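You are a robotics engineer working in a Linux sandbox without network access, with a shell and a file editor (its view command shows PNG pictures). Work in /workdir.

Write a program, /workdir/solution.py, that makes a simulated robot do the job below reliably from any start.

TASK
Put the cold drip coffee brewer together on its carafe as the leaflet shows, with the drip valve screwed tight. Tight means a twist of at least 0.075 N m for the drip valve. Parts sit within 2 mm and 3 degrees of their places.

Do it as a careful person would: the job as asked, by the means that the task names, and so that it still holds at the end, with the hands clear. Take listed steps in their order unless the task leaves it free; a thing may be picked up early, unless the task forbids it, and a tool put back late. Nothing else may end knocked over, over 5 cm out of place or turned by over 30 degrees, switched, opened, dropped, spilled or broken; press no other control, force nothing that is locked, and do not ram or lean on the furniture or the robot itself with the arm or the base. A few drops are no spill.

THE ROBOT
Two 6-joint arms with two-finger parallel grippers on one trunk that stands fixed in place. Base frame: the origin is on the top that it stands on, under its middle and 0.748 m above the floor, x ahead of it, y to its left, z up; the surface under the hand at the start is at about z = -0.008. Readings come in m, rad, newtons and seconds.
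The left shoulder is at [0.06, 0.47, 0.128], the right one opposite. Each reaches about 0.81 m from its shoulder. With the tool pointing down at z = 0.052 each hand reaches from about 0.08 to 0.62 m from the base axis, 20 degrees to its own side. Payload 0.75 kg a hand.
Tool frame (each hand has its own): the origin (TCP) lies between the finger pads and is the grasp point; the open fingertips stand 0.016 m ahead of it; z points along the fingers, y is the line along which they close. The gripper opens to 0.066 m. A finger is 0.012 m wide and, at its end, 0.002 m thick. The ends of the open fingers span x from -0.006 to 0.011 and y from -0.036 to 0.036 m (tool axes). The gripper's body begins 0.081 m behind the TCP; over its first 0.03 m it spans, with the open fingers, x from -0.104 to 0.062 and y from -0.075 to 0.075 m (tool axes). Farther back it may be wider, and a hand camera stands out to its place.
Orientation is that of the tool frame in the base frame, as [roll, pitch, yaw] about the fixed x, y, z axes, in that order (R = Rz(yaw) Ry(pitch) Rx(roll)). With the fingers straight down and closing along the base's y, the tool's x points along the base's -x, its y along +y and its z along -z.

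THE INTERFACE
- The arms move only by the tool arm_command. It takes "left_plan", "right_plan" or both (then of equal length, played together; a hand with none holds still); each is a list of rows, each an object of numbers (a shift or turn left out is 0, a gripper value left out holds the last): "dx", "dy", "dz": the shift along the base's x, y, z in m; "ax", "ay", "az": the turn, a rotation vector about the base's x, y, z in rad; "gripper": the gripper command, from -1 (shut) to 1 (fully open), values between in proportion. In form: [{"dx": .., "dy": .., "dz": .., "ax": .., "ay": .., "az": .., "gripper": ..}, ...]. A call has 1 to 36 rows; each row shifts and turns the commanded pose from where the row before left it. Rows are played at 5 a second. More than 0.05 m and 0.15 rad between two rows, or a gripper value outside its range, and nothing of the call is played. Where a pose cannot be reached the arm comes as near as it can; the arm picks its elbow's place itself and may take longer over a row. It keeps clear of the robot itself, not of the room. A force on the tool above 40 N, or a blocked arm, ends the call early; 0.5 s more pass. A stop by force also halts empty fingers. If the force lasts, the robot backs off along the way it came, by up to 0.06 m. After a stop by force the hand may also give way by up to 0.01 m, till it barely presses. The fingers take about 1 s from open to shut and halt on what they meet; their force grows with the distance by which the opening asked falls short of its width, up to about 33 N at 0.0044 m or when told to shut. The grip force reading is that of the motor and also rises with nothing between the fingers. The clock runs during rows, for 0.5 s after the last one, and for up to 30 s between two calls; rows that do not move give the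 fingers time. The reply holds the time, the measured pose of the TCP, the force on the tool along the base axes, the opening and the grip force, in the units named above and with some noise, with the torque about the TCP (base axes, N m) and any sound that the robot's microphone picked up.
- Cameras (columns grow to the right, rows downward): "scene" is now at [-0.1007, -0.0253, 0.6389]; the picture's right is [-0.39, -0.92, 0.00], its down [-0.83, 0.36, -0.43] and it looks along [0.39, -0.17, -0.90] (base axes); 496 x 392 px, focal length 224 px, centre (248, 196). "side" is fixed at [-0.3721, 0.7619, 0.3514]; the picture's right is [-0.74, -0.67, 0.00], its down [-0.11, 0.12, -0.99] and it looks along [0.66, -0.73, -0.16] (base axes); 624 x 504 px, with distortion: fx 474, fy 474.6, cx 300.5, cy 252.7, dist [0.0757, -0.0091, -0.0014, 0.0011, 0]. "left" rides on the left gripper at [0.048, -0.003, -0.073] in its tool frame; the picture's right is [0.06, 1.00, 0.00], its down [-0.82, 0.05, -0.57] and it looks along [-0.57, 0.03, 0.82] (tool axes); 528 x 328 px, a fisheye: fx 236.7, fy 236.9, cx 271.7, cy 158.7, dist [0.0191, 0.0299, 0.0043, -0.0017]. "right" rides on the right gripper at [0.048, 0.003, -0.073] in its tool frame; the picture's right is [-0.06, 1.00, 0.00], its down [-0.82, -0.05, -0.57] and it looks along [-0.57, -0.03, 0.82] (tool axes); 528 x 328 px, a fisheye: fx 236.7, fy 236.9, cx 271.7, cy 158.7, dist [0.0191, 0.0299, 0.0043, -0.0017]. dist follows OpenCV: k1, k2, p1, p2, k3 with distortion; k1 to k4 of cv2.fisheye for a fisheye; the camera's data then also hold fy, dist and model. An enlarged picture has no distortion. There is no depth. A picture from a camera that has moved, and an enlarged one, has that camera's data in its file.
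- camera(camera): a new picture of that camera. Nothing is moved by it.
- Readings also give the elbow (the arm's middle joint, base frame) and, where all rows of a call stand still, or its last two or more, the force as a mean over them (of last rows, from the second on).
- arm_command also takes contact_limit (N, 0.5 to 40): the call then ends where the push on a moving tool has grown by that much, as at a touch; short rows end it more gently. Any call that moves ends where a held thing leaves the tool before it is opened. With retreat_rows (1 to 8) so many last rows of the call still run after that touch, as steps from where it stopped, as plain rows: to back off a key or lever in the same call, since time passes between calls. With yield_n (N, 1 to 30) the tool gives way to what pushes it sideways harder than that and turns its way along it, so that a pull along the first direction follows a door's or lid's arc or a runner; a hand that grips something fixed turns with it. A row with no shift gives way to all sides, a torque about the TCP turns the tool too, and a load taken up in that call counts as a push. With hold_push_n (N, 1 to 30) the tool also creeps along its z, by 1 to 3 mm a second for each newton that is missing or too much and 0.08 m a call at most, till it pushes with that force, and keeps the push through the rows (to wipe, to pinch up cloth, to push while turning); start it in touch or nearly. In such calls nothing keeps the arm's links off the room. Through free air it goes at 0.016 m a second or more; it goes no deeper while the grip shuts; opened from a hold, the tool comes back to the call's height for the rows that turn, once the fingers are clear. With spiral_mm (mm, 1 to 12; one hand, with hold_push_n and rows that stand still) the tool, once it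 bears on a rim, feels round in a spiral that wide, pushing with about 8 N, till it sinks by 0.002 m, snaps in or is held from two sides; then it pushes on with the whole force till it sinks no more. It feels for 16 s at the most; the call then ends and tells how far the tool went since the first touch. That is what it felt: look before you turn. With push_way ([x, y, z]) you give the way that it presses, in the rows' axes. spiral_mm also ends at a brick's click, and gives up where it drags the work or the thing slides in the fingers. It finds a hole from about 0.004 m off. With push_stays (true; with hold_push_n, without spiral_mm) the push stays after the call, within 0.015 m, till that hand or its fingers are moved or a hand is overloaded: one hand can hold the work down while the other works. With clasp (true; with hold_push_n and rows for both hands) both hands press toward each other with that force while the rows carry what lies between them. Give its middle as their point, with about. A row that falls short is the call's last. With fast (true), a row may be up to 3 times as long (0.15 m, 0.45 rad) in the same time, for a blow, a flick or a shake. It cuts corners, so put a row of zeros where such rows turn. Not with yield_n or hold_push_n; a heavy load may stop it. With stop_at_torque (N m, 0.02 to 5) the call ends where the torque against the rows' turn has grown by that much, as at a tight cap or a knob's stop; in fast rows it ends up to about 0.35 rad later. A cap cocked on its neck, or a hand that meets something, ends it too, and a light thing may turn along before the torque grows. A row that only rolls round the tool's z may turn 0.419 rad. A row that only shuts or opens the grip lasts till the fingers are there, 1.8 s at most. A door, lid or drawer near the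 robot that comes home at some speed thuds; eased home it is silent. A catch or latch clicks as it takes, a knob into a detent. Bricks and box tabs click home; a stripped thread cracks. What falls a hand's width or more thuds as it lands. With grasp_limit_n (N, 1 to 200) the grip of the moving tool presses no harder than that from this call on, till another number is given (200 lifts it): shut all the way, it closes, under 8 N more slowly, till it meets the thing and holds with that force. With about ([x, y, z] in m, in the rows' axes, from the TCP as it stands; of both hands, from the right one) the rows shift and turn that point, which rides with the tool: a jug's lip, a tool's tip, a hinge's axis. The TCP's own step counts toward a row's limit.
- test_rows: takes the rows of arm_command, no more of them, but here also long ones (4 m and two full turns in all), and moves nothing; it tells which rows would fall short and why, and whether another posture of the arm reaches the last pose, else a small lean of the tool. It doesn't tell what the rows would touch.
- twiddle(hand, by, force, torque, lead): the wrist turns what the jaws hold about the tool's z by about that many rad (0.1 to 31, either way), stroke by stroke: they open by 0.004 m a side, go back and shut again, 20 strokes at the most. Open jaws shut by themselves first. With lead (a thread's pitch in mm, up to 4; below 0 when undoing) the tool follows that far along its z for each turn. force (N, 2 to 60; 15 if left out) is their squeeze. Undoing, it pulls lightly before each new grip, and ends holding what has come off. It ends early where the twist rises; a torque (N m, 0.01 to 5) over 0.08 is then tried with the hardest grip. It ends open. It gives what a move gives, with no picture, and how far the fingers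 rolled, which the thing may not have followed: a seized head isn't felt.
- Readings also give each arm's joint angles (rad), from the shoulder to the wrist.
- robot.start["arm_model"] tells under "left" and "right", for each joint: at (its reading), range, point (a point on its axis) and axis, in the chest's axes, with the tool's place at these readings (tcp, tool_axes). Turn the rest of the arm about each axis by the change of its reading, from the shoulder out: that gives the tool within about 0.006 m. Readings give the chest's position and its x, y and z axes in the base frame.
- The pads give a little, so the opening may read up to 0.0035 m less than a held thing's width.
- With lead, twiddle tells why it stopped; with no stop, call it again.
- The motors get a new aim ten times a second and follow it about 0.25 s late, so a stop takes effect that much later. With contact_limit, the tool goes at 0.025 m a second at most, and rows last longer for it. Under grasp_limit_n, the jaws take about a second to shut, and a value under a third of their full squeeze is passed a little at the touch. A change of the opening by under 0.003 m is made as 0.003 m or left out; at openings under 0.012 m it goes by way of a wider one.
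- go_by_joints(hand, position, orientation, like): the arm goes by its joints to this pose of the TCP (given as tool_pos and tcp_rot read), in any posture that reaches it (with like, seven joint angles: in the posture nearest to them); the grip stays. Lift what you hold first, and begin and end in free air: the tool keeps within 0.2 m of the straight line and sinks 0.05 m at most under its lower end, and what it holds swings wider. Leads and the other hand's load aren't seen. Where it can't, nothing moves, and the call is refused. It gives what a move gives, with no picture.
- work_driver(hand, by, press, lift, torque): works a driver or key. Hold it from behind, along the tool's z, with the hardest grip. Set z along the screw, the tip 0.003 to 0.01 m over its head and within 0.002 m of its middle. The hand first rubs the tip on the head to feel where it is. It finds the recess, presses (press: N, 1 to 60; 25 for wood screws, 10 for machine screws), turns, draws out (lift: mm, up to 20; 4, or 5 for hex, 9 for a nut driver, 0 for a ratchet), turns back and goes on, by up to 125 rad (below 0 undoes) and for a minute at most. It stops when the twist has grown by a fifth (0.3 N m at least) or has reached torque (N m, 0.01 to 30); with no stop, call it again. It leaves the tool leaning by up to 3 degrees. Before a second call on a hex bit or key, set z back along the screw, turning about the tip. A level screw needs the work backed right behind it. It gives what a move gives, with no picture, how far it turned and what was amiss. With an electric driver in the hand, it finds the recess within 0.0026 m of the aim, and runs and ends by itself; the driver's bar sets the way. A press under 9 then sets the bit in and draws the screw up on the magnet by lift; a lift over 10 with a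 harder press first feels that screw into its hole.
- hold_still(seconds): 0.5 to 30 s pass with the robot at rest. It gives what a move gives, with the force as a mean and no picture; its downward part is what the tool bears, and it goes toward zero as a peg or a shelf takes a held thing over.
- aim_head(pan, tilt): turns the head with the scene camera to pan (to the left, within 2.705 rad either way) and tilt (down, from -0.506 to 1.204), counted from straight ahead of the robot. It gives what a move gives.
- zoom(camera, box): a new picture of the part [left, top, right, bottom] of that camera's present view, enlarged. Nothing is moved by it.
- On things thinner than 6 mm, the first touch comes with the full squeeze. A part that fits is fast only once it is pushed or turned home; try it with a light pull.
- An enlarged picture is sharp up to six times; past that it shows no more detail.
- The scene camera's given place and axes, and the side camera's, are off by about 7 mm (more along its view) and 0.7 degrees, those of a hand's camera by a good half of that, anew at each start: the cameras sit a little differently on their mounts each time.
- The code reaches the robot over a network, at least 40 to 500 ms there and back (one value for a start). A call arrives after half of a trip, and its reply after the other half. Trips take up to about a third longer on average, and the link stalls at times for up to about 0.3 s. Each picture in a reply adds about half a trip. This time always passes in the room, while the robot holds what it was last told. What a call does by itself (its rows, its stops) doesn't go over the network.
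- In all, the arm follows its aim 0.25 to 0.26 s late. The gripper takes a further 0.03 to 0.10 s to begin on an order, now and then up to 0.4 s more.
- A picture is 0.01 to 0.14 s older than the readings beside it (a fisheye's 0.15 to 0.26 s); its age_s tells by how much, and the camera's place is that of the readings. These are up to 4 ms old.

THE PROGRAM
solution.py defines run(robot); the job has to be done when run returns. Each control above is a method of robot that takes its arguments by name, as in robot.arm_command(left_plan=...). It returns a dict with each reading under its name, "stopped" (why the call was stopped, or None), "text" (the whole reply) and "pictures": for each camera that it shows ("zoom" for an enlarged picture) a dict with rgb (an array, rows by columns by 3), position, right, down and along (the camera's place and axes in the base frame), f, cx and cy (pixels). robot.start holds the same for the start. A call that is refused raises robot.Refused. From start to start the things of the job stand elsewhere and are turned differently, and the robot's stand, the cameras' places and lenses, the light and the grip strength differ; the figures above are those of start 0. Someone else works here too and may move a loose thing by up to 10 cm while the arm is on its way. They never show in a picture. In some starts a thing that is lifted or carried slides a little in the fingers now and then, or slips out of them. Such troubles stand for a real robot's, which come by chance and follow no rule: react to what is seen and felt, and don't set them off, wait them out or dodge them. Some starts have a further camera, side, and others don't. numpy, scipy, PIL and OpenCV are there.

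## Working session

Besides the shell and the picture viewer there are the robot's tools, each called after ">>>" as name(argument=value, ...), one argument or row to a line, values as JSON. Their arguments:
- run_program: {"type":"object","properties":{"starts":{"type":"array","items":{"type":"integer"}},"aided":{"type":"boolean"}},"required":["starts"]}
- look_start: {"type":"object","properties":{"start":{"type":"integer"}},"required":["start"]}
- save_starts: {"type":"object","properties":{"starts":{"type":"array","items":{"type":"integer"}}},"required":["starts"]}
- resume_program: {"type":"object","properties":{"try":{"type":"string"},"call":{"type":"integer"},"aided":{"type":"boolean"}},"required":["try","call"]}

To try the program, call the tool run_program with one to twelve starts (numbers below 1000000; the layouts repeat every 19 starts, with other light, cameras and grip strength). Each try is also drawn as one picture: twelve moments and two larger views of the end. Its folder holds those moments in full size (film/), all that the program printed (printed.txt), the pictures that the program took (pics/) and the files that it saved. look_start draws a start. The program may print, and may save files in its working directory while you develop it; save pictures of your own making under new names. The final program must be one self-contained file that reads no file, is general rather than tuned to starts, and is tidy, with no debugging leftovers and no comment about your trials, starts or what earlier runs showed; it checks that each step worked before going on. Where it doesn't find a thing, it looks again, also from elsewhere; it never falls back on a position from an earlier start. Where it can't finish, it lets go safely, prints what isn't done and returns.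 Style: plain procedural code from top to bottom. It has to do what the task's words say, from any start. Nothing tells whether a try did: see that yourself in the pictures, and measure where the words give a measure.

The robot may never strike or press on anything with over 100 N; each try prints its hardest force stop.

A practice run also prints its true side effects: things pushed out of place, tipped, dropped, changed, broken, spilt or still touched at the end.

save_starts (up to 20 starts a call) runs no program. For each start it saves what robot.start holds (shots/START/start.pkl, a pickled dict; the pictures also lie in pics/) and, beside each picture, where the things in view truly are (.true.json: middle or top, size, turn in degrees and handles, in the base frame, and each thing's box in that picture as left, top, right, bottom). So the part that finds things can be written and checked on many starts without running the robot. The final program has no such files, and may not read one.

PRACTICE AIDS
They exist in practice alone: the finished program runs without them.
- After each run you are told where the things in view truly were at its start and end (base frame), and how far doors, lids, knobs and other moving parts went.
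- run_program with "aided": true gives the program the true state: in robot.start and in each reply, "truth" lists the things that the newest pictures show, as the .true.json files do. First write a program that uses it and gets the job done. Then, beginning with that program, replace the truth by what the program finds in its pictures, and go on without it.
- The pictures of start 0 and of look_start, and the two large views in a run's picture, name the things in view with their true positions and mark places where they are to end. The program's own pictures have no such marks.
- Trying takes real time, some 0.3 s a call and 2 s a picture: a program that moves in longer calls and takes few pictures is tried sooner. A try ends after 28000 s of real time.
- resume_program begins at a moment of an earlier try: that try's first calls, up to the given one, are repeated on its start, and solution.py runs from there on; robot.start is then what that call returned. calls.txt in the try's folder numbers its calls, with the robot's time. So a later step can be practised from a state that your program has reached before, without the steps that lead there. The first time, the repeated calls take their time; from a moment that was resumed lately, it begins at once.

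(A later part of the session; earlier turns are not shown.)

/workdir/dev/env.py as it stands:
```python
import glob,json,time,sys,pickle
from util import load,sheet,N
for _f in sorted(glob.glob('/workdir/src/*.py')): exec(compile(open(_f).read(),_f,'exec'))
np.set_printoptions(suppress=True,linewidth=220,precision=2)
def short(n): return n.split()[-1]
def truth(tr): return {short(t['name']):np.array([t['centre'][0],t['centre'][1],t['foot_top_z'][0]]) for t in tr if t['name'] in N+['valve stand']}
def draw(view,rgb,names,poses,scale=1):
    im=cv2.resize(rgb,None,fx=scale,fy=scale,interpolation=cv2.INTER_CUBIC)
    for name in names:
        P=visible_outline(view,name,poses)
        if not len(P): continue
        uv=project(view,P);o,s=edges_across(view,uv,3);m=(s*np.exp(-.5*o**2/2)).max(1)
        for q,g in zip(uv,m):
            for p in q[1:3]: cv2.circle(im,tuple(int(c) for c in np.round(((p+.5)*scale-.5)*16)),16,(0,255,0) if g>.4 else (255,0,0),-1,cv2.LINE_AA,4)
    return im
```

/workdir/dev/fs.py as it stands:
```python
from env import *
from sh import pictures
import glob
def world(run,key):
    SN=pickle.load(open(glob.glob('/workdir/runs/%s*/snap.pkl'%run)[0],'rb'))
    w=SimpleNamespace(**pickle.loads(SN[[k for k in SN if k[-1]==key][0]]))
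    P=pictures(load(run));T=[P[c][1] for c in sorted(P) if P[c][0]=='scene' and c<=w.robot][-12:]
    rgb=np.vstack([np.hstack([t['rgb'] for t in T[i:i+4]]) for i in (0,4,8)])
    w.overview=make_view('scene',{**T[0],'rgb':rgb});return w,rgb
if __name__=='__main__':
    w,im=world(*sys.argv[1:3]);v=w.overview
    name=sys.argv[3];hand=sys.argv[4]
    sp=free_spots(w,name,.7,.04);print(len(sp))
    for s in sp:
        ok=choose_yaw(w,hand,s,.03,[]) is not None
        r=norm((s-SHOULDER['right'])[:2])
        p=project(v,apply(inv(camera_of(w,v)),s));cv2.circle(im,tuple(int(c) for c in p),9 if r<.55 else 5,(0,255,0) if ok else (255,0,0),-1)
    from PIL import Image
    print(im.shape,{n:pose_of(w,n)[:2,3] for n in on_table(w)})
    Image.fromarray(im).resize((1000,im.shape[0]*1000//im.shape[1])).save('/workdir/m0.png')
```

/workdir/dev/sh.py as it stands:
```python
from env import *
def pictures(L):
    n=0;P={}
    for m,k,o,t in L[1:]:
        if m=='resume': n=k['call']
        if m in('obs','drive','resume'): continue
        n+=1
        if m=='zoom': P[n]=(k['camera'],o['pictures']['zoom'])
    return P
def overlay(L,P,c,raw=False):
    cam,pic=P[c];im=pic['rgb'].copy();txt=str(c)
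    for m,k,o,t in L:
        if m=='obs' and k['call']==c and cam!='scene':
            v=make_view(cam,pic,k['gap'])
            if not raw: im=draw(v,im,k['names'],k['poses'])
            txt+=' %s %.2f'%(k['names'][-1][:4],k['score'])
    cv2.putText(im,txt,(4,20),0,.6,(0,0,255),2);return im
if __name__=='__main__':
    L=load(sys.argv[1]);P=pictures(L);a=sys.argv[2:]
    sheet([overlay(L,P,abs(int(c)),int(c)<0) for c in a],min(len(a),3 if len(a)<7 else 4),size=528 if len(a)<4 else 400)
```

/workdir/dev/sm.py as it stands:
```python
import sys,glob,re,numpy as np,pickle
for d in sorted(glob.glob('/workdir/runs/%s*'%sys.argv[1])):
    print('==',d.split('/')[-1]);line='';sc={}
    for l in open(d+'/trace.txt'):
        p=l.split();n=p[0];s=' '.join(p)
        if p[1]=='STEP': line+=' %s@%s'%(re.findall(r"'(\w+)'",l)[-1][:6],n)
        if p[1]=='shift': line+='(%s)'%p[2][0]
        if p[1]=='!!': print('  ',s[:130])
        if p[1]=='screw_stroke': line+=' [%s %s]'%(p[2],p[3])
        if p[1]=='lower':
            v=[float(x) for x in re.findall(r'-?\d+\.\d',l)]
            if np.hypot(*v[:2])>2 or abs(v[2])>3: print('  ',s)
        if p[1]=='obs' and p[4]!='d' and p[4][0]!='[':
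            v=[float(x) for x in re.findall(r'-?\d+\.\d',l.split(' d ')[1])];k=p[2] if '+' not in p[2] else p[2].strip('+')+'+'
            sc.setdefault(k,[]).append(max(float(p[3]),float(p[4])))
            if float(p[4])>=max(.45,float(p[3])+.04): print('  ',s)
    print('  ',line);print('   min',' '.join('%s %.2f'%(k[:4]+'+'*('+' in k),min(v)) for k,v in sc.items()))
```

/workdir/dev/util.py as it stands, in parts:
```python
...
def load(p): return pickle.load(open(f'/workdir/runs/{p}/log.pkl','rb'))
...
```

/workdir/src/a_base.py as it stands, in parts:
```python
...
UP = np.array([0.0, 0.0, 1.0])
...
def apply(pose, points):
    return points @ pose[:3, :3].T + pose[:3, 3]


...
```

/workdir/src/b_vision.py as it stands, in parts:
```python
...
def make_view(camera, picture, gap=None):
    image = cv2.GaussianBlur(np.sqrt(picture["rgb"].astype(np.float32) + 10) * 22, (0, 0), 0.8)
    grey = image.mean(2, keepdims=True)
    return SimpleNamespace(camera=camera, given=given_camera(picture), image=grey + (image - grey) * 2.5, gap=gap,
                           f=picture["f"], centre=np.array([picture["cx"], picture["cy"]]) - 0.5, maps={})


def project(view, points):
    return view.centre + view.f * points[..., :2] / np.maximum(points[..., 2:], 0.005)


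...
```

>>> run_program(
  starts=[39,43,45,48,49,50,51,52,53,54,55,56],
)

```text
start 39: the program ran to its end; ended at 577 s after 356 calls; force stops 0; side effects: none; picture: runs/034_start39/film.png
truly, at the start (base frame, m): glass carafe middle [0.302, -0.255, 0.04], turned 84.0 degrees; wooden collar middle [0.238, -0.096, 0.009], turned -61.0 degrees; grounds basket middle [0.362, -0.151, 0.023], turned 119.0 degrees; mesh filter middle [0.373, 0.045, 0.017], turned -122.0 degrees; drip spreader middle [0.388, -0.063, 0.006], turned 115.0 degrees; drip tank middle [0.188, -0.223, 0.05], turned -110.0 degrees; wooden tank lid middle [0.027, -0.163, 0.01], turned -34.0 degrees; drip valve middle [0.271, -0.466, 0.053], turned 93.0 degrees; arcade stick case middle [0.411, 0.461, 0.043], turned -104.0 degrees; small black button middle [0.339, 0.273, 0.01], turned 76.0 degrees; small black button middle [0.28, 0.287, 0.01], turned 76.0 degrees; shaft sleeve middle [0.424, 0.246, 0.02], turned 76.0 degrees; small black button middle [0.324, 0.213, 0.01], turned 76.0 degrees; valve stand middle [0.272, -0.466, 0.02], turned -87.0 degrees; arcade stick leaflet middle [0.705, 0.388, 0.13], turned -104.0 degrees; small orange button middle [0.265, 0.228, 0.01], turned 76.0 degrees
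truly, at the end (base frame, m): glass carafe middle [0.302, -0.255, 0.04], turned 84.0 degrees; wooden collar middle [0.303, -0.255, 0.086], turned -80.0 degrees; grounds basket middle [0.304, -0.254, 0.074], turned -162.0 degrees; mesh filter middle [0.304, -0.255, 0.071], turned -72.0 degrees; drip spreader middle [0.304, -0.254, 0.103], turned 94.0 degrees; drip tank middle [0.304, -0.254, 0.141], turned -44.0 degrees; wooden tank lid middle [0.304, -0.254, 0.2], turned 52.0 degrees; drip valve middle [0.304, -0.254, 0.181], turned 91.0 degrees; valve stand middle [0.271, -0.467, 0.02], turned -87.0 degrees; arcade stick case middle [0.411, 0.461, 0.043], turned -104.0 degrees; small black button middle [0.28, 0.287, 0.01], turned 76.0 degrees; tea set leaflet middle [0.238, -0.748, 0.13], turned -104.0 degrees; small black button middle [0.339, 0.273, 0.01], turned 76.0 degrees; small orange button middle [0.265, 0.228, 0.01], turned 76.0 degrees; small black button middle [0.324, 0.213, 0.01], turned 76.0 degrees; shaft sleeve middle [0.424, 0.246, 0.02], turned 76.0 degrees
The brewer is put together and its valve is tight.
real 780 s, calls 574 s

start 43: the program ran to its end; ended at 626 s after 348 calls; force stops 0; side effects: none; picture: runs/034_start43/film.png
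truly, at the start (base frame, m): glass carafe middle [0.312, -0.39, 0.041], turned -135.0 degrees; wooden collar middle [0.203, 0.032, 0.01], turned -24.0 degrees; grounds basket middle [0.203, -0.081, 0.025], turned 48.0 degrees; mesh filter middle [0.179, 0.14, 0.019], turned 116.0 degrees; drip spreader middle [0.283, -0.16, 0.007], turned 66.0 degrees; drip tank middle [0.415, -0.056, 0.052], turned -5.0 degrees; wooden tank lid middle [0.129, -0.25, 0.012], turned -57.0 degrees; drip valve middle [0.171, -0.366, 0.054], turned 56.0 degrees; arcade stick case middle [0.401, 0.487, 0.044], turned -103.0 degrees; small black button middle [0.333, 0.297, 0.011], turned 77.0 degrees; shaft sleeve middle [0.419, 0.273, 0.021], turned 77.0 degrees; small black button middle [0.274, 0.311, 0.011], turned 77.0 degrees; small black button middle [0.32, 0.238, 0.011], turned 77.0 degrees; dust washer middle [0.406, 0.216, 0.02], turned 77.0 degrees; small orange button middle [0.26, 0.251, 0.011], turned 77.0 degrees; arcade stick leaflet middle [0.697, 0.42, 0.131], turned -103.0 degrees
truly, at the end (base frame, m): glass carafe middle [0.312, -0.392, 0.041], turned -138.0 degrees; wooden collar middle [0.313, -0.393, 0.087], turned -138.0 degrees; grounds basket middle [0.313, -0.393, 0.076], turned 94.0 degrees; mesh filter middle [0.313, -0.393, 0.073], turned 152.0 degrees; drip spreader middle [0.313, -0.394, 0.105], turned 157.0 degrees; drip tank middle [0.314, -0.393, 0.143], turned -29.0 degrees; wooden tank lid middle [0.314, -0.394, 0.202], turned -11.0 degrees; drip valve middle [0.314, -0.393, 0.182], turned -68.0 degrees; valve stand middle [0.171, -0.366, 0.021], turned -124.0 degrees; arcade stick case middle [0.401, 0.487, 0.044], turned -103.0 degrees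; small black button middle [0.274, 0.311, 0.011], turned 77.0 degrees; tea set leaflet middle [0.254, -0.725, 0.131], turned -103.0 degrees; small black button middle [0.333, 0.297, 0.011], turned 77.0 degrees; small orange button middle [0.26, 0.251, 0.011], turned 77.0 degrees; small black button middle [0.32, 0.238, 0.011], turned 77.0 degrees; shaft sleeve middle [0.419, 0.273, 0.021], turned 77.0 degrees
The brewer is put together and its valve is tight.
real 821 s, calls 620 s

start 45: the program ran to its end; ended at 567 s after 332 calls; force stops 0; side effects: none; picture: runs/034_start45/film.png
truly, at the start (base frame, m): glass carafe middle [0.329, 0.099, 0.033], turned 127.0 degrees; wooden collar middle [0.288, -0.154, 0.002], turned 127.0 degrees; grounds basket middle [0.429, -0.164, 0.016], turned 61.0 degrees; mesh filter middle [0.269, -0.03, 0.01], turned 115.0 degrees; drip spreader middle [0.392, -0.04, -0.001], turned 121.0 degrees; drip tank middle [0.412, -0.257, 0.043], turned 89.0 degrees; wooden tank lid middle [0.146, -0.078, 0.003], turned -162.0 degrees; drip valve middle [0.323, -0.265, 0.046], turned 116.0 degrees; valve stand middle [0.324, -0.265, 0.013], turned -64.0 degrees; ball top middle [0.378, 0.302, 0.015], turned 91.0 degrees; small orange button middle [0.289, 0.307, 0.003], turned 91.0 degrees; small black button middle [0.228, 0.307, 0.003], turned 91.0 degrees; dust washer middle [0.377, 0.368, 0.011], turned 91.0 degrees; small black button middle [0.288, 0.368, 0.003], turned 91.0 degrees; peg board middle [0.377, 0.366, 0.003], turned -89.0 degrees; brewer leaflet middle [0.599, -0.04, 0.123], turned -90.0 degrees
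truly, at the end (base frame, m): glass carafe middle [0.152, -0.218, 0.033], turned 109.0 degrees; wooden collar middle [0.152, -0.217, 0.079], turned 145.0 degrees; grounds basket middle [0.152, -0.217, 0.067], turned 60.0 degrees; mesh filter middle [0.152, -0.216, 0.064], turned 114.0 degrees; drip spreader middle [0.152, -0.218, 0.096], turned 24.0 degrees; drip tank middle [0.153, -0.216, 0.134], turned 15.0 degrees; wooden tank lid middle [0.152, -0.217, 0.193], turned -176.0 degrees; drip valve middle [0.153, -0.216, 0.174], turned 101.0 degrees; small black button middle [0.226, 0.429, 0.003], turned 91.0 degrees; small black button middle [0.287, 0.429, 0.003], turned 91.0 degrees; tea set leaflet middle [0.447, -0.584, 0.123], turned -89.0 degrees; small orange button middle [0.227, 0.368, 0.003], turned 91.0 degrees; small black button middle [0.288, 0.368, 0.003], turned 91.0 degrees; shaft sleeve middle [0.376, 0.426, 0.013], turned 91.0 degrees; dust washer middle [0.377, 0.368, 0.011], turned 91.0 degrees; arcade stick case middle [0.309, 0.63, 0.036], turned -89.0 degrees
The brewer is put together and its valve is tight.
real 800 s, calls 584 s

start 48: the program ran to its end; ended at 661 s after 403 calls; force stops 0; side effects: none; picture: runs/034_start48/film.png
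truly, at the start (base frame, m): glass carafe middle [0.409, -0.018, 0.039], turned -176.0 degrees; wooden collar middle [0.31, 0.168, 0.008], turned 73.0 degrees; grounds basket middle [0.259, -0.094, 0.023], turned 59.0 degrees; mesh filter middle [0.424, 0.104, 0.017], turned 135.0 degrees; drip spreader middle [0.265, 0.028, 0.005], turned -163.0 degrees; drip tank middle [0.357, -0.122, 0.05], turned 68.0 degrees; wooden tank lid middle [0.151, -0.146, 0.01], turned -28.0 degrees; drip valve middle [0.188, -0.293, 0.052], turned 88.0 degrees; valve stand middle [0.189, -0.293, 0.019], turned -92.0 degrees; ball top middle [0.389, 0.282, 0.021], turned 88.0 degrees; brewer leaflet middle [0.609, -0.075, 0.129], turned -92.0 degrees; small orange button middle [0.3, 0.292, 0.009], turned 88.0 degrees; small black button middle [0.239, 0.294, 0.009], turned 88.0 degrees; small black button middle [0.302, 0.353, 0.009], turned 88.0 degrees; dust washer middle [0.391, 0.348, 0.018], turned 88.0 degrees; small orange button middle [0.241, 0.355, 0.009], turned 88.0 degrees
truly, at the end (base frame, m): glass carafe middle [0.271, -0.211, 0.039], turned 89.0 degrees; wooden collar middle [0.272, -0.211, 0.085], turned 43.0 degrees; grounds basket middle [0.272, -0.211, 0.074], turned 42.0 degrees; mesh filter middle [0.272, -0.212, 0.071], turned 89.0 degrees; drip spreader middle [0.273, -0.21, 0.103], turned -126.0 degrees; drip tank middle [0.272, -0.211, 0.141], turned 38.0 degrees; wooden tank lid middle [0.272, -0.211, 0.2], turned -46.0 degrees; drip valve middle [0.272, -0.211, 0.18], turned -2.0 degrees; small black button middle [0.243, 0.416, 0.009], turned 88.0 degrees; small black button middle [0.304, 0.414, 0.009], turned 88.0 degrees; tea set leaflet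 middle [0.42, -0.605, 0.129], turned -92.0 degrees; small orange button middle [0.241, 0.355, 0.009], turned 88.0 degrees; small black button middle [0.302, 0.353, 0.009], turned 88.0 degrees; shaft sleeve middle [0.393, 0.406, 0.019], turned 88.0 degrees; arcade stick case middle [0.334, 0.613, 0.042], turned -92.0 degrees; dust washer middle [0.391, 0.348, 0.018], turned 88.0 degrees
The brewer is put together and its valve is tight.
real 874 s, calls 641 s

start 49: the program ran to its end; ended at 691 s after 408 calls; force stops 0; side effects: none; picture: runs/034_start49/film.png
truly, at the start (base frame, m): glass carafe middle [0.159, 0.059, 0.033], turned 164.0 degrees; wooden collar middle [0.362, -0.086, 0.002], turned -71.0 degrees; grounds basket middle [0.352, 0.022, 0.017], turned -19.0 degrees; mesh filter middle [0.373, 0.156, 0.011], turned -66.0 degrees; drip spreader middle [0.162, 0.182, -0.001], turned -46.0 degrees; drip tank middle [0.209, -0.068, 0.044], turned 90.0 degrees; wooden tank lid middle [0.334, -0.204, 0.004], turned 169.0 degrees; drip valve middle [0.203, -0.306, 0.046], turned 114.0 degrees; brewer leaflet middle [0.604, -0.105, 0.123], turned -98.0 degrees; ball top middle [0.413, 0.269, 0.015], turned 82.0 degrees; small orange button middle [0.326, 0.288, 0.003], turned 82.0 degrees; small black button middle [0.266, 0.296, 0.003], turned 82.0 degrees; valve stand middle [0.204, -0.305, 0.013], turned -66.0 degrees; small black button middle [0.334, 0.349, 0.003], turned 82.0 degrees; dust washer middle [0.422, 0.335, 0.012], turned 82.0 degrees; small orange button middle [0.274, 0.357, 0.003], turned 82.0 degrees
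truly, at the end (base frame, m): glass carafe middle [0.123, -0.18, 0.033], turned 88.0 degrees; wooden collar middle [0.122, -0.179, 0.079], turned -51.0 degrees; grounds basket middle [0.123, -0.18, 0.068], turned 1.0 degrees; mesh filter middle [0.122, -0.18, 0.065], turned 77.0 degrees; drip spreader middle [0.122, -0.18, 0.097], turned 150.0 degrees; drip tank middle [0.122, -0.179, 0.135], turned -20.0 degrees; wooden tank lid middle [0.123, -0.18, 0.194], turned -3.0 degrees; drip valve middle [0.122, -0.179, 0.174], turned -16.0 degrees; tea set leaflet middle [0.354, -0.617, 0.123], turned -98.0 degrees; small black button middle [0.282, 0.417, 0.003], turned 82.0 degrees; small black button middle [0.342, 0.409, 0.003], turned 82.0 degrees; small orange button middle [0.274, 0.357, 0.003], turned 82.0 degrees; small black button middle [0.334, 0.349, 0.003], turned 82.0 degrees; small black button middle [0.266, 0.296, 0.003], turned 82.0 degrees; valve stand middle [0.205, -0.306, 0.013], turned -66.0 degrees; shaft sleeve middle [0.43, 0.392, 0.013], turned 82.0 degrees
The brewer is put together and its valve is tight.
real 901 s, calls 690 s

start 50: the program ran to its end; ended at 628 s after 379 calls; force stops 0; side effects: none; picture: runs/034_start50/film.png
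truly, at the start (base frame, m): glass carafe middle [0.072, -0.192, 0.033], turned -156.0 degrees; wooden collar middle [0.168, 0.052, 0.002], turned 89.0 degrees; grounds basket middle [0.35, 0.026, 0.017], turned 41.0 degrees; mesh filter middle [0.155, 0.161, 0.01], turned 31.0 degrees; drip spreader middle [0.388, -0.068, -0.001], turned -93.0 degrees; drip tank middle [0.293, -0.193, 0.043], turned -20.0 degrees; wooden tank lid middle [0.25, -0.08, 0.003], turned 83.0 degrees; drip valve middle [0.227, -0.317, 0.046], turned 74.0 degrees; shaft sleeve middle [0.405, 0.406, 0.013], turned 79.0 degrees; small black button middle [0.319, 0.427, 0.003], turned 79.0 degrees; dust washer middle [0.395, 0.349, 0.011], turned 79.0 degrees; valve stand middle [0.228, -0.317, 0.013], turned -106.0 degrees; small black button middle [0.308, 0.367, 0.003], turned 79.0 degrees; peg board middle [0.394, 0.347, 0.003], turned -101.0 degrees; arcade stick case middle [0.379, 0.619, 0.036], turned -101.0 degrees; small black button middle [0.259, 0.438, 0.003], turned 79.0 degrees
truly, at the end (base frame, m): glass carafe middle [0.073, -0.192, 0.033], turned -157.0 degrees; wooden collar middle [0.073, -0.192, 0.079], turned 58.0 degrees; grounds basket middle [0.074, -0.192, 0.068], turned 78.0 degrees; mesh filter middle [0.074, -0.191, 0.064], turned 50.0 degrees; drip spreader middle [0.074, -0.191, 0.096], turned 164.0 degrees; drip tank middle [0.075, -0.192, 0.134], turned -77.0 degrees; wooden tank lid middle [0.075, -0.191, 0.193], turned 90.0 degrees; drip valve middle [0.075, -0.192, 0.174], turned 31.0 degrees; tea set leaflet middle [0.277, -0.598, 0.123], turned -101.0 degrees; small black button middle [0.259, 0.438, 0.003], turned 79.0 degrees; small black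 button middle [0.319, 0.427, 0.003], turned 79.0 degrees; small orange button middle [0.248, 0.378, 0.003], turned 79.0 degrees; small black button middle [0.308, 0.367, 0.003], turned 79.0 degrees; small black button middle [0.236, 0.318, 0.003], turned 79.0 degrees; shaft sleeve middle [0.405, 0.406, 0.013], turned 79.0 degrees; valve stand middle [0.227, -0.319, 0.013], turned -106.0 degrees
The brewer is put together and its valve is tight.
real 861 s, calls 648 s

start 51: the program ran to its end; ended at 680 s after 355 calls; force stops 0; side effects: none; picture: runs/034_start51/film.png
truly, at the start (base frame, m): glass carafe middle [0.383, -0.109, 0.039], turned -50.0 degrees; wooden collar middle [0.24, -0.166, 0.008], turned 8.0 degrees; grounds basket middle [0.283, -0.012, 0.023], turned -91.0 degrees; mesh filter middle [0.238, 0.074, 0.017], turned 80.0 degrees; drip spreader middle [0.187, -0.013, 0.005], turned 78.0 degrees; drip tank middle [0.372, -0.334, 0.05], turned 138.0 degrees; wooden tank lid middle [0.121, -0.109, 0.01], turned 2.0 degrees; drip valve middle [0.158, -0.309, 0.052], turned 62.0 degrees; ball top middle [0.415, 0.258, 0.021], turned 81.0 degrees; brewer leaflet middle [0.579, -0.079, 0.13], turned -97.0 degrees; small orange button middle [0.328, 0.278, 0.009], turned 81.0 degrees; valve stand middle [0.159, -0.309, 0.019], turned -118.0 degrees; small black button middle [0.268, 0.288, 0.009], turned 81.0 degrees; dust washer middle [0.425, 0.323, 0.018], turned 81.0 degrees; peg board middle [0.425, 0.321, 0.009], turned -99.0 degrees; small black button middle [0.337, 0.339, 0.009], turned 81.0 degrees
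truly, at the end (base frame, m): glass carafe middle [0.269, -0.29, 0.039], turned -112.0 degrees; wooden collar middle [0.27, -0.29, 0.085], turned -16.0 degrees; grounds basket middle [0.27, -0.29, 0.074], turned 115.0 degrees; mesh filter middle [0.27, -0.29, 0.071], turned 47.0 degrees; drip spreader middle [0.27, -0.29, 0.103], turned 54.0 degrees; drip tank middle [0.271, -0.289, 0.141], turned -39.0 degrees; wooden tank lid middle [0.271, -0.289, 0.2], turned -114.0 degrees; drip valve middle [0.271, -0.289, 0.18], turned -25.0 degrees; tea set leaflet middle [0.334, -0.627, 0.13], turned -99.0 degrees; small black button middle [0.287, 0.409, 0.009], turned 81.0 degrees; small black button middle [0.347, 0.399, 0.009], turned 81.0 degrees; small orange button middle [0.277, 0.348, 0.009], turned 81.0 degrees; small black button middle [0.337, 0.339, 0.009], turned 81.0 degrees; small black button middle [0.268, 0.288, 0.009], turned 81.0 degrees; arcade stick case middle [0.402, 0.593, 0.042], turned -99.0 degrees; shaft sleeve middle [0.434, 0.38, 0.019], turned 81.0 degrees
The brewer is put together and its valve is tight.
real 916 s, calls 704 s

start 52: the program ran to its end; ended at 737 s after 370 calls; force stops 0; side effects: none; picture: runs/034_start52/film.png
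truly, at the start (base frame, m): glass carafe middle [0.279, -0.215, 0.041], turned 155.0 degrees; wooden collar middle [0.176, 0.147, 0.01], turned 109.0 degrees; grounds basket middle [0.303, -0.07, 0.024], turned -171.0 degrees; mesh filter middle [0.447, 0.041, 0.018], turned -83.0 degrees; drip spreader middle [0.171, -0.116, 0.007], turned 152.0 degrees; drip tank middle [0.193, 0.006, 0.051], turned 65.0 degrees; wooden tank lid middle [0.396, -0.222, 0.011], turned -124.0 degrees; drip valve middle [0.168, -0.382, 0.054], turned 81.0 degrees; arcade stick case middle [0.388, 0.538, 0.044], turned -100.0 degrees; shaft sleeve middle [0.418, 0.325, 0.021], turned 80.0 degrees; small black button middle [0.331, 0.345, 0.011], turned 80.0 degrees; small black button middle [0.271, 0.355, 0.011], turned 80.0 degrees; valve stand middle [0.169, -0.382, 0.021], turned -99.0 degrees; tea set leaflet middle [0.308, -0.68, 0.131], turned -100.0 degrees; dust washer middle [0.409, 0.268, 0.019], turned 80.0 degrees; small black button middle [0.321, 0.285, 0.011], turned 80.0 degrees
truly, at the end (base frame, m): glass carafe middle [0.279, -0.218, 0.041], turned 151.0 degrees; wooden collar middle [0.279, -0.217, 0.087], turned -87.0 degrees; grounds basket middle [0.28, -0.218, 0.075], turned 173.0 degrees; mesh filter middle [0.279, -0.217, 0.072], turned -124.0 degrees; drip spreader middle [0.28, -0.218, 0.104], turned 127.0 degrees; drip tank middle [0.28, -0.217, 0.142], turned 34.0 degrees; wooden tank lid middle [0.28, -0.217, 0.201], turned 138.0 degrees; drip valve middle [0.28, -0.217, 0.182], turned -122.0 degrees; small black button middle [0.271, 0.355, 0.011], turned 80.0 degrees; tea set leaflet middle [0.308, -0.68, 0.131], turned -100.0 degrees;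 valve stand middle [0.168, -0.381, 0.021], turned -99.0 degrees; arcade stick case middle [0.388, 0.538, 0.044], turned -100.0 degrees; small black button middle [0.331, 0.345, 0.011], turned 80.0 degrees; small orange button middle [0.261, 0.295, 0.011], turned 80.0 degrees; small black button middle [0.321, 0.285, 0.011], turned 80.0 degrees; shaft sleeve middle [0.418, 0.325, 0.021], turned 80.0 degrees
The brewer is put together and its valve is tight.
real 954 s, calls 733 s

start 53: the program ran to its end; ended at 758 s after 431 calls; force stops 0; side effects: none; picture: runs/034_start53/film.png
truly, at the start (base frame, m): glass carafe middle [0.205, -0.105, 0.039], turned -40.0 degrees; wooden collar middle [0.252, 0.026, 0.008], turned -84.0 degrees; grounds basket middle [0.335, -0.077, 0.023], turned 5.0 degrees; mesh filter middle [0.259, 0.209, 0.017], turned 19.0 degrees; drip spreader middle [0.425, 0.15, 0.005], turned -179.0 degrees; drip tank middle [0.414, -0.176, 0.05], turned 18.0 degrees; wooden tank lid middle [0.431, 0.013, 0.01], turned -44.0 degrees; drip valve middle [0.233, -0.288, 0.052], turned 59.0 degrees; ball top middle [0.398, 0.272, 0.021], turned 89.0 degrees; small orange button middle [0.309, 0.281, 0.009], turned 89.0 degrees; small black button middle [0.248, 0.283, 0.009], turned 89.0 degrees; valve stand middle [0.234, -0.288, 0.019], turned -121.0 degrees; dust washer middle [0.4, 0.338, 0.018], turned 89.0 degrees; small black button middle [0.311, 0.342, 0.009], turned 89.0 degrees; peg board middle [0.4, 0.336, 0.009], turned -91.0 degrees; small orange button middle [0.25, 0.344, 0.009], turned 89.0 degrees
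truly, at the end (base frame, m): glass carafe middle [0.206, -0.105, 0.039], turned -40.0 degrees; wooden collar middle [0.206, -0.104, 0.085], turned -85.0 degrees; grounds basket middle [0.206, -0.104, 0.074], turned 25.0 degrees; mesh filter middle [0.206, -0.104, 0.071], turned -5.0 degrees; drip spreader middle [0.207, -0.104, 0.103], turned 148.0 degrees; drip tank middle [0.207, -0.103, 0.141], turned -61.0 degrees; wooden tank lid middle [0.207, -0.104, 0.2], turned -51.0 degrees; drip valve middle [0.207, -0.103, 0.18], turned -38.0 degrees; small black button middle [0.251, 0.405, 0.009], turned 89.0 degrees; small black button middle [0.312, 0.403, 0.009], turned 89.0 degrees; small orange button middle [0.25, 0.344, 0.009], turned 89.0 degrees; small black button middle [0.311, 0.342, 0.009], turned 89.0 degrees; tea set leaflet middle [0.435, -0.615, 0.13], turned -91.0 degrees; shaft sleeve middle [0.401, 0.396, 0.019], turned 89.0 degrees; arcade stick case middle [0.341, 0.603, 0.042], turned -91.0 degrees; dust washer middle [0.4, 0.338, 0.018], turned 89.0 degrees
The brewer is put together and its valve is tight.
real 914 s, calls 696 s

start 54: the program ran to its end; ended at 736 s after 419 calls; force stops 0; side effects: none; picture: runs/034_start54/film.png
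truly, at the start (base frame, m): glass carafe middle [0.378, -0.1, 0.037], turned -128.0 degrees; wooden collar middle [0.325, 0.077, 0.006], turned -105.0 degrees; grounds basket middle [0.438, 0.131, 0.02], turned 123.0 degrees; mesh filter middle [0.46, 0.043, 0.014], turned 112.0 degrees; drip spreader middle [0.214, 0.088, 0.003], turned 67.0 degrees; drip tank middle [0.214, -0.165, 0.047], turned -2.0 degrees; wooden tank lid middle [0.14, -0.036, 0.007], turned -169.0 degrees; drip valve middle [0.327, -0.28, 0.05], turned 121.0 degrees; valve stand middle [0.328, -0.279, 0.017], turned -59.0 degrees; ball top middle [0.408, 0.289, 0.019], turned 87.0 degrees; small orange button middle [0.32, 0.301, 0.007], turned 87.0 degrees; small black button middle [0.259, 0.304, 0.007], turned 87.0 degrees; brewer leaflet middle [0.618, 0.019, 0.127], turned -91.0 degrees; dust washer middle [0.412, 0.355, 0.015], turned 87.0 degrees; small black button middle [0.323, 0.362, 0.007], turned 87.0 degrees; peg board middle [0.412, 0.353, 0.007], turned -93.0 degrees
truly, at the end (base frame, m): glass carafe middle [0.196, -0.297, 0.037], turned -118.0 degrees; wooden collar middle [0.196, -0.297, 0.083], turned -41.0 degrees; grounds basket middle [0.197, -0.297, 0.071], turned 1.0 degrees; mesh filter middle [0.196, -0.297, 0.068], turned 91.0 degrees; drip spreader middle [0.197, -0.296, 0.1], turned 65.0 degrees; drip tank middle [0.195, -0.296, 0.138], turned -44.0 degrees; wooden tank lid middle [0.196, -0.296, 0.197], turned -170.0 degrees; drip valve middle [0.195, -0.296, 0.178], turned 10.0 degrees; small black button middle [0.266, 0.426, 0.007], turned 87.0 degrees; tea set leaflet middle [0.42, -0.599, 0.127], turned -93.0 degrees; small black button middle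 [0.326, 0.422, 0.007], turned 87.0 degrees; small orange button middle [0.262, 0.365, 0.007], turned 87.0 degrees; small black button middle [0.323, 0.362, 0.007], turned 87.0 degrees; shaft sleeve middle [0.415, 0.413, 0.017], turned 87.0 degrees; small black button middle [0.259, 0.304, 0.007], turned 87.0 degrees; arcade stick case middle [0.361, 0.621, 0.04], turned -93.0 degrees
The brewer is put together and its valve is tight.
real 916 s, calls 692 s

start 55: the program ran to its end; ended at 795 s after 422 calls; force stops 0; side effects: none; picture: runs/034_start55/film.png
truly, at the start (base frame, m): glass carafe middle [0.275, 0.007, 0.037], turned -64.0 degrees; wooden collar middle [0.152, 0.163, 0.006], turned 80.0 degrees; grounds basket middle [0.373, 0.121, 0.021], turned 84.0 degrees; mesh filter middle [0.478, 0.141, 0.015], turned -71.0 degrees; drip spreader middle [0.415, -0.007, 0.003], turned -101.0 degrees; drip tank middle [0.27, -0.194, 0.048], turned -162.0 degrees; wooden tank lid middle [0.399, -0.1, 0.008], turned 114.0 degrees; drip valve middle [0.376, -0.216, 0.05], turned 91.0 degrees; valve stand middle [0.377, -0.216, 0.017], turned -89.0 degrees; ball top middle [0.399, 0.274, 0.019], turned 90.0 degrees; small orange button middle [0.31, 0.281, 0.007], turned 90.0 degrees; small black button middle [0.249, 0.282, 0.007], turned 90.0 degrees; small black button middle [0.311, 0.342, 0.007], turned 90.0 degrees; dust washer middle [0.4, 0.34, 0.016], turned 90.0 degrees; brewer leaflet middle [0.618, -0.132, 0.127], turned -88.0 degrees; small orange button middle [0.25, 0.343, 0.007], turned 90.0 degrees
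truly, at the end (base frame, m): glass carafe middle [0.131, -0.137, 0.037], turned -54.0 degrees; wooden collar middle [0.132, -0.137, 0.083], turned -32.0 degrees; grounds basket middle [0.132, -0.137, 0.072], turned -18.0 degrees; mesh filter middle [0.131, -0.137, 0.069], turned -112.0 degrees; drip spreader middle [0.134, -0.139, 0.104], turned -65.0 degrees; drip tank middle [0.132, -0.137, 0.139], turned -136.0 degrees; wooden tank lid middle [0.132, -0.137, 0.198], turned 61.0 degrees; drip valve middle [0.132, -0.137, 0.178], turned 38.0 degrees; small black button middle [0.25, 0.404, 0.007], turned 90.0 degrees; small black button middle [0.311, 0.403, 0.007], turned 90.0 degrees; small orange button middle [0.25, 0.343, 0.007], turned 90.0 degrees; small black button middle [0.311, 0.342, 0.007], turned 90.0 degrees; shaft sleeve middle [0.4, 0.398, 0.017], turned 90.0 degrees; arcade stick case middle [0.337, 0.603, 0.04], turned -90.0 degrees; tea set leaflet middle [0.45, -0.613, 0.127], turned -90.0 degrees; small black button middle [0.249, 0.282, 0.007], turned 90.0 degrees
The brewer is put together and its valve is tight.
real 931 s, calls 718 s

start 56: the program ran to its end; ended at 563 s after 335 calls; force stops 0; side effects: none; picture: runs/034_start56/film.png
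truly, at the start (base frame, m): glass carafe middle [0.217, -0.216, 0.041], turned -30.0 degrees; wooden collar middle [0.136, 0.103, 0.01], turned 14.0 degrees; grounds basket middle [0.174, -0.009, 0.024], turned 36.0 degrees; mesh filter middle [0.357, 0.04, 0.018], turned 56.0 degrees; drip spreader middle [0.267, 0.083, 0.007], turned -111.0 degrees; drip tank middle [0.359, -0.083, 0.051], turned 81.0 degrees; wooden tank lid middle [0.448, -0.246, 0.011], turned 132.0 degrees; drip valve middle [0.351, -0.216, 0.054], turned 98.0 degrees; shaft sleeve middle [0.415, 0.43, 0.021], turned 89.0 degrees; small black button middle [0.326, 0.437, 0.011], turned 89.0 degrees; dust washer middle [0.414, 0.372, 0.019], turned 89.0 degrees; peg board middle [0.414, 0.37, 0.011], turned -91.0 degrees; small black button middle [0.325, 0.376, 0.011], turned 89.0 degrees; small black button middle [0.265, 0.438, 0.011], turned 89.0 degrees; ball top middle [0.413, 0.306, 0.023], turned 89.0 degrees; small orange button middle [0.264, 0.377, 0.011], turned 89.0 degrees
truly, at the end (base frame, m): glass carafe middle [0.217, -0.216, 0.041], turned -31.0 degrees; wooden collar middle [0.218, -0.216, 0.087], turned -78.0 degrees; grounds basket middle [0.218, -0.216, 0.075], turned 14.0 degrees; mesh filter middle [0.219, -0.215, 0.072], turned 104.0 degrees; drip spreader middle [0.218, -0.215, 0.104], turned -123.0 degrees; drip tank middle [0.219, -0.215, 0.142], turned 31.0 degrees; wooden tank lid middle [0.218, -0.215, 0.201], turned 31.0 degrees; drip valve middle [0.219, -0.215, 0.182], turned 117.0 degrees; small black button middle [0.265, 0.438, 0.011], turned 89.0 degrees; small black button middle [0.326, 0.437, 0.011], turned 89.0 degrees; small orange button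 middle [0.264, 0.377, 0.011], turned 89.0 degrees; tea set leaflet middle [0.452, -0.581, 0.131], turned -91.0 degrees; small black button middle [0.325, 0.376, 0.011], turned 89.0 degrees; shaft sleeve middle [0.415, 0.43, 0.021], turned 89.0 degrees; small black button middle [0.263, 0.316, 0.011], turned 89.0 degrees; small orange button middle [0.324, 0.315, 0.011], turned 89.0 degrees
The brewer is put together and its valve is tight.
real 773 s, calls 572 s
```

```bash
cd /workdir; awk '/STEP.*spreader/{f=1} f&&/pick right/{g=1} /STEP.*lid/{exit} g' runs/034_start55/trace.txt | grep -v "obs \(lid\|stand\)" | cut -c1-112| sed 's/   */ /g' | grep -v "obs tank 0.[0-9]* d"; python dev/sm.py 034 | grep -v "^   min" | cut -c1-170
```

```text
 242 pick right spreader
 242 set_gap 66.0->65.9 n=0
 242 get_to_know right
 243 travel [419 -2 67][-0.5 0.9 1.1][-0.1 0.1 0.3] n=1
 244 obs spreader 0.94 0.94 d [0.1 -0.0 0.0] on table [418.4 -2.7 -0.2] ax [0.0 0.0]
 245 settle [-0.8 0.6 0.8][-0.2 0.1 0.1] n=1
 246 obs spreader 0.92 0.92 d [0.0 -0.1 -0.1] on table [418.4 -2.7 -0.2] ax [0.0 0.0]
 246 set_gap 66.0->65.9 n=0
 250 settle [-0.3 -0.1 -0.6][0.2 -0.1 -0.1] n=4
 257 lower [0.2 1.0 -0.7][0.2 0.0 0.0] n=7
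 258 set_gap 0.0->47.7 n=1
 259 obs spreader 0.88 0.88 d [-0.4 0.3 0.1] on right [0.7 -0.0 -1.0] ax [-11.6 0.1]
 261 obs spreader 0.86 0.85 d [0.0 0.0 -0.0] on right [0.7 -0.1 -1.0] ax [-11.6 0.1]
 261 put_on basket
 262 travel [142 -88 155][0.5 0.9 0.0][-0.1 -0.2 -0.3] n=1
 263 obs spreader 0.86 0.86 d [-0.0 0.0 -0.0] on right [0.7 -0.0 -1.0] ax [-11.6 0.1]
 263 obs carafe+++ 0.83 0.83 d [0.3 0.2 -0.2] on basket [0.9 0.2 1.9] ax [-0.2 0.1]
 264 settle [-0.6 0.6 -0.7][-0.0 -0.0 0.1] n=1
 265 obs spreader 0.89 0.89 d [-0.0 -0.1 0.0] on right [0.7 -0.0 -1.0] ax [-11.6 0.1]
 265 obs carafe+++ 0.77 d [-0.1 -0.2 0.1] on basket [0.9 0.3 1.9] ax [-0.2 0.1]
 266 settle [-0.3 0.1 0.5][-0.2 0.2 0.1] n=1
 271 lower [0.6 0.2 -0.4][-0.1 -0.1 -0.0] n=5
 272 obs spreader 0.86 0.86 d [0.0 0.0 0.0] on right [0.7 -0.0 -1.0] ax [-11.6 0.1]
 272 obs carafe+++ 0.77 d [0.0 0.0 -0.1] on basket [0.9 0.3 1.9] ax [-0.2 0.1]
 272 let_go right
 273 set_gap 57.7->57.9 n=1
 275 set_gap 66.0->65.9 n=1
 275 sits_right spreader
 276 obs carafe++++ 0.80 0.80 d [0.0 0.1 -0.1] on basket [0.9 0.3 1.9] ax [-0.1 0.1]
 276 obs spreader 0.83 0.83 d [0.0 0.0 -0.1] on basket [0.5 0.2 45.3] ax [-0.1 -0.1]
 276 STEP ('fit_part', 'tank')
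 276 pick right tank
 276 set_gap 66.0->65.9 n=0
 276 get_to_know right
 277 travel [277 -186 156][-0.3 0.4 0.0][0.2 -0.2 0.1] n=1
 278 obs tank 0.77 0.77 d [-0.0 -0.3 -0.0] on table [274.3 -189.5 -0.0] ax [-0.0 0.0]
 279 settle [0.4 0.1 0.5][-0.2 -0.0 -0.2] n=1
 280 obs tank 0.80 0.80 d [-0.0 -0.2 -0.1] on table [274.3 -189.7 -0.0] ax [-0.0 0.0]
 280 set_gap 66.0->65.9 n=0
 285 settle [-0.9 -0.6 -1.2][-0.2 0.2 0.2] n=5
 291 lower [0.1 -0.5 -0.2][-0.0 -0.1 -0.0] n=6
 292 set_gap 0.0->60.2 n=1
 293 obs tank 0.83 0.83 d [0.3 -0.2 -0.2] on right [-0.4 0.1 -0.1] ax [-0.0 -0.0]
 295 obs tank 0.83 0.83 d [-0.0 -0.0 -0.0] on right [-0.4 0.1 -0.0] ax [-0.0 -0.1]
 295 put_on collar
 296 travel [143 -85 245][-0.3 -1.0 1.2][0.0 -0.0 -0.1] n=1
 297 obs tank 0.82 0.82 d [-0.0 0.0 -0.0] on right [-0.5 0.1 -0.0] ax [-0.0 -0.1]
 297 obs carafe++++ 0.70 0.70 d [0.3 -0.1 0.0] on basket [0.9 0.2 1.9] ax [-0.1 0.1]
 298 settle [0.0 -0.4 0.7][-0.0 -0.1 -0.1] n=1
 299 obs tank 0.80 0.80 d [-0.0 -0.0 0.0] on right [-0.5 0.0 -0.0] ax [-0.0 -0.1]
 299 obs carafe++++ 0.56 d [0.0 0.0 -0.0] on basket [0.9 0.2 1.9] ax [-0.1 0.1]
 300 settle [0.3 -0.3 0.1][-0.1 -0.0 0.1] n=1
 307 lower [0.1 -0.0 0.6][-0.0 -0.1 0.1] n=7
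 308 obs tank 0.77 0.78 d [-0.0 -0.2 0.0] on right [-0.4 0.0 -0.0] ax [-0.1 -0.1]
 308 obs carafe++++ 0.58 d [-0.1 -0.1 0.4] on basket [0.9 0.3 1.9] ax [-0.1 0.1]
 308 let_go right
 309 set_gap 68.2->65.9 n=1
 310 set_gap 66.0->65.9 n=0
 310 sits_right tank
 311 obs carafe+++++ 0.70 0.70 d [0.1 0.0 -0.1] on collar [0.2 -0.2 14.1] ax [-0.2 0.1]
 311 obs tank 0.74 0.73 d [-0.0 0.0 0.0] on collar [0.2 -0.2 14.1] ax [-0.2 0.2]
== 034_start39
   57 !! Again('the basket is not where it was')
    collar@2 basket@53 filter@108(l) spread@181 tank@212 lid@245 valve@275 g@317 [5.29 -0.00] [5.28 -0.03] [5.30 -0.03] [3.27 0.13] clear_@355
== 034_start43
   25 !! Again('the collar is not where it was')
    collar@2 basket@75 filter@107(l) spread@173 tank@202 lid@236 valve@266 g@307 [5.28 -0.02] [5.29 -0.05] [5.30 -0.04] [3.24 0.19] clear_@347
== 034_start45
    collar@2(r) basket@81 filter@113 spread@147 tank@181 lid@218 valve@248 g@288 [5.30 -0.00] [5.29 -0.03] [5.28 -0.05] [3.25 0.21] clear_@330
== 034_start48
   217 obs filter 0.71 0.77 d [0.2 -0.3 1.8] on right [0.8 -0.0 -1.4] ax [0.6 0.4]
    collar@2(r)(l) basket@119 filter@154(l) spread@221 tank@255 lid@286 valve@317 g@356 [5.29 -0.00] [5.29 -0.02] [5.29 -0.02] [3.47 0.15] clear_@401
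== 034_start49
   229 lower [-1.1 -3.0 -2.7][-0.5 0.1 -0.1] n=4
    collar@2(r) basket@81 filter@115(l) spread@189(l) tank@252 lid@287 valve@320 g@362 [5.30 -0.05] [5.30 -0.03] [5.30 -0.04] [5.44 0.14] clear_@406
== 034_start50
   75 !! Again('stopped in row 8 (right hand): the held thing left the tool; the commanded pose is now the measured one')
    collar@2 basket@61 filter@133(l) spread@200 tank@230 lid@262 valve@292 g@333 [5.30 -0.00] [5.29 -0.04] [5.29 -0.03] [3.37 0.18] clear_@377
== 034_start51
   227 obs tank 0.55 0.77 d [2.4 -1.9 0.3] on right [0.6 -0.0 0.8] ax [0.0 0.1]
    collar@2(r) basket@80 filter@116(l) spread@185 tank@212 lid@243 valve@272 g@310 [5.29 -0.03] [5.29 -0.03] [5.29 -0.04] [4.56 0.15] clear_@354
== 034_start52
   172 obs filter 0.82 0.90 d [0.0 -0.4 -3.9] on right [-1.0 -0.0 4.1] ax [-0.1 0.2]
    collar@2(l) basket@90 filter@129(l) spread@190 tank@224 lid@253 valve@282 g@326 [5.28 -0.06] [5.29 -0.00] [5.28 -0.05] [3.24 0.16] clear_@369
== 034_start53
   73 !! Again('the fingers did not close on the basket where they should')
    collar@2 basket@61 filter@129(l) spread@200(l) tank@259 lid@289(l) valve@351 g@389 [5.30 -0.08] [5.29 -0.01] [5.28 -0.03] [3.25 0.17] clear_@429
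== 034_start54
   355 obs valve 0.82 0.86 d [0.2 0.2 -0.0] on right [0.2 -0.0 0.5] ax [-0.2 0.6]
    collar@2(r)(l) basket@112(l) filter@180(l) spread@243 tank@275 lid@306 valve@335 g@376 [5.29 -0.06] [5.30 -0.01] [5.30 -0.02] [3.42 0.13] clear_@417
== 034_start55
    collar@2(r)(l) basket@119(l) filter@180(l) spread@242 tank@276 lid@311 valve@340 g@378 [5.29 -0.04] [5.29 -0.07] [5.29 -0.03] [3.26 0.16] clear_@420
== 034_start56
   162 obs filter 0.84 0.88 d [0.0 0.1 -0.2] on basket [0.8 0.5 2.1] ax [-0.2 -0.1]
    collar@2 basket@58 filter@90(l) spread@162 tank@196 lid@228 valve@257 g@296 [5.28 -0.03] [5.28 -0.06] [5.29 -0.04] [3.22 0.22] clear_@333
```

```bash
cd /workdir; ls runs/034_start55/film; awk '/STEP.*lid/{f=1} f' runs/034_start55/trace.txt | grep "obs carafe\|lower\|STEP" | cut -c1-100| sed 's/   */ /g' | tail -24; cd dev; python - <<'E'
from fs import *
from PIL import Image
P=pictures(load('034_start55'));print([c for c in P if c>300])
E
```

```text
00_0s.png
01_40s.png
02_77s.png
03_107s.png
04_133s.png
05_192s.png
06_241s.png
07_349s.png
08_440s.png
09_547s.png
10_755s.png
11_795s.png
 311 STEP ('fit_part', 'lid')
 320 lower [-1.5 -1.0 -0.2][-0.4 0.4 0.0] n=3
 326 obs carafe+++++ 0.59 0.59 d [0.7 -0.3 0.8] on collar [0.2 -0.2 14.1] ax [-0.2 0.2]
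 329 obs carafe+++++ 0.76 d [-0.5 0.1 0.2] on collar [0.2 -0.2 14.1] ax [-0.1 0.2]
 335 lower [0.3 -0.3 -0.7][0.2 0.1 -0.1] n=5
 336 obs carafe+++++ 0.73 d [0.3 0.1 0.0] on collar [0.2 -0.2 14.1] ax [-0.1 0.2]
 340 obs carafe++++++ 0.80 0.80 d [-0.4 -0.5 -0.3] on tank [-0.4 0.3 98.6] ax [-0.3 0.1]
 340 STEP ('fit_part', 'valve')
 351 lower [-0.1 0.4 -0.4][0.1 0.0 -0.0] n=5
 357 obs carafe++++++ 0.77 0.77 d [-0.0 0.0 0.4] on tank [-0.2 0.4 98.7] ax [-0.3 0.1]
 359 obs carafe++++++ 0.76 d [0.2 0.0 0.1] on tank [-0.2 0.4 98.8] ax [-0.3 0.1]
 373 lower [-0.2 0.0 -0.1][0.3 -0.1 0.3] n=13
 374 obs carafe++++++ 0.73 d [-0.2 -0.9 0.3] on tank [-0.1 0.3 98.8] ax [-0.3 -0.0]
 378 obs carafe+++++++ 0.76 0.76 d [-0.2 0.3 -0.3] on tank [-0.0 0.7 43.4] ax [-0.0 0.3]
 378 STEP ('g',)
 380 obs carafe+++++++ 0.75 0.75 d [-0.4 0.3 0.8] on tank [-0.1 0.7 43.3] ax [-0.1 0.2]
 388 obs carafe+++++++ 0.76 0.76 d [0.5 0.7 -0.7] on tank [0.0 0.8 43.2] ax [-0.1 0.1]
 397 obs carafe+++++++ 0.78 0.78 d [0.3 0.2 -0.2] on tank [0.1 0.8 42.8] ax [-0.2 0.1]
 406 obs carafe+++++++ 0.78 0.78 d [-0.2 -0.1 -0.4] on tank [0.2 0.8 42.4] ax [-0.3 0.0]
 420 STEP ('clear_hands',)
[308, 311, 313, 315, 322, 324, 326, 329, 336, 340, 342, 344, 353, 355, 357, 359, 374, 378, 380, 388, 397, 406]
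```

```bash
cd /workdir/dev; python - <<'E'
from fs import *
from PIL import Image
L=load('034_start55');P=pictures(L);ims=[]
for c in (276,297,311,326,357,406):
    o=[l[1] for l in L if l[0]=='obs' and l[1]['call']==c][-1];v=make_view('right',P[c][1],.06)
    p=apply(o['poses']['spreader'],UP*.017);x,y=project(v,p);r=v.f*.04/p[2]
    ims.append(np.array(Image.fromarray(P[c][1]['rgb']).crop((x-r,y-r,x+r,y+r)).resize((260,260),Image.BICUBIC)))
Image.fromarray(np.vstack([np.hstack(ims[:3]),np.hstack(ims[3:])])).save('/workdir/m0.png')
E
```

```text
(no output)
```

View /workdir/m0.png

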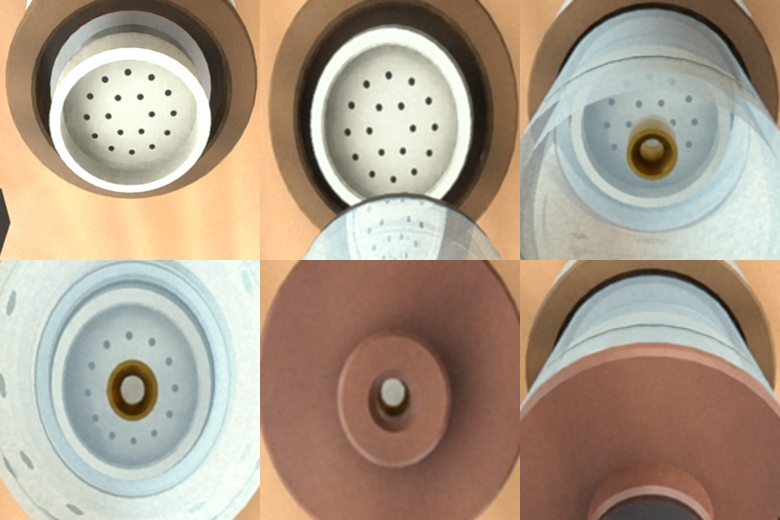

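```bash
cd /workdir; cat > solution.py <<'E'
import pickle,numpy as np
def run(robot):
    L=[l for l in pickle.load(open('/workdir/runs/034_start55/log.pkl','rb')) if l[0] not in ('obs','drive')]
    f=open('trace.txt','w')
    def show(i,o,k):
        T={x['name'].split()[-1]:x for x in o['truth']}
        r=k.get('right_plan',[{}])
        print(i,'g%.1f'%r[0]['gripper'] if 'gripper' in r[0] else 'az%.2f'%sum(x.get('az',0) for x in r),o.get('right_wrist_force'),*['%s z%.0f y%d t%d'%(n[:3],T[n]['centre'][2]*1000,T[n]['yaw'],T[n]['tilt']) for n in ('carafe','collar','spreader','tank') if n in T],file=f,flush=True)
    show(378,robot.start,{})
    for i in range(379,len(L)):
        show(i,getattr(robot,L[i][0])(**L[i][1]),L[i][1])
E
```

```text
(no output)
```

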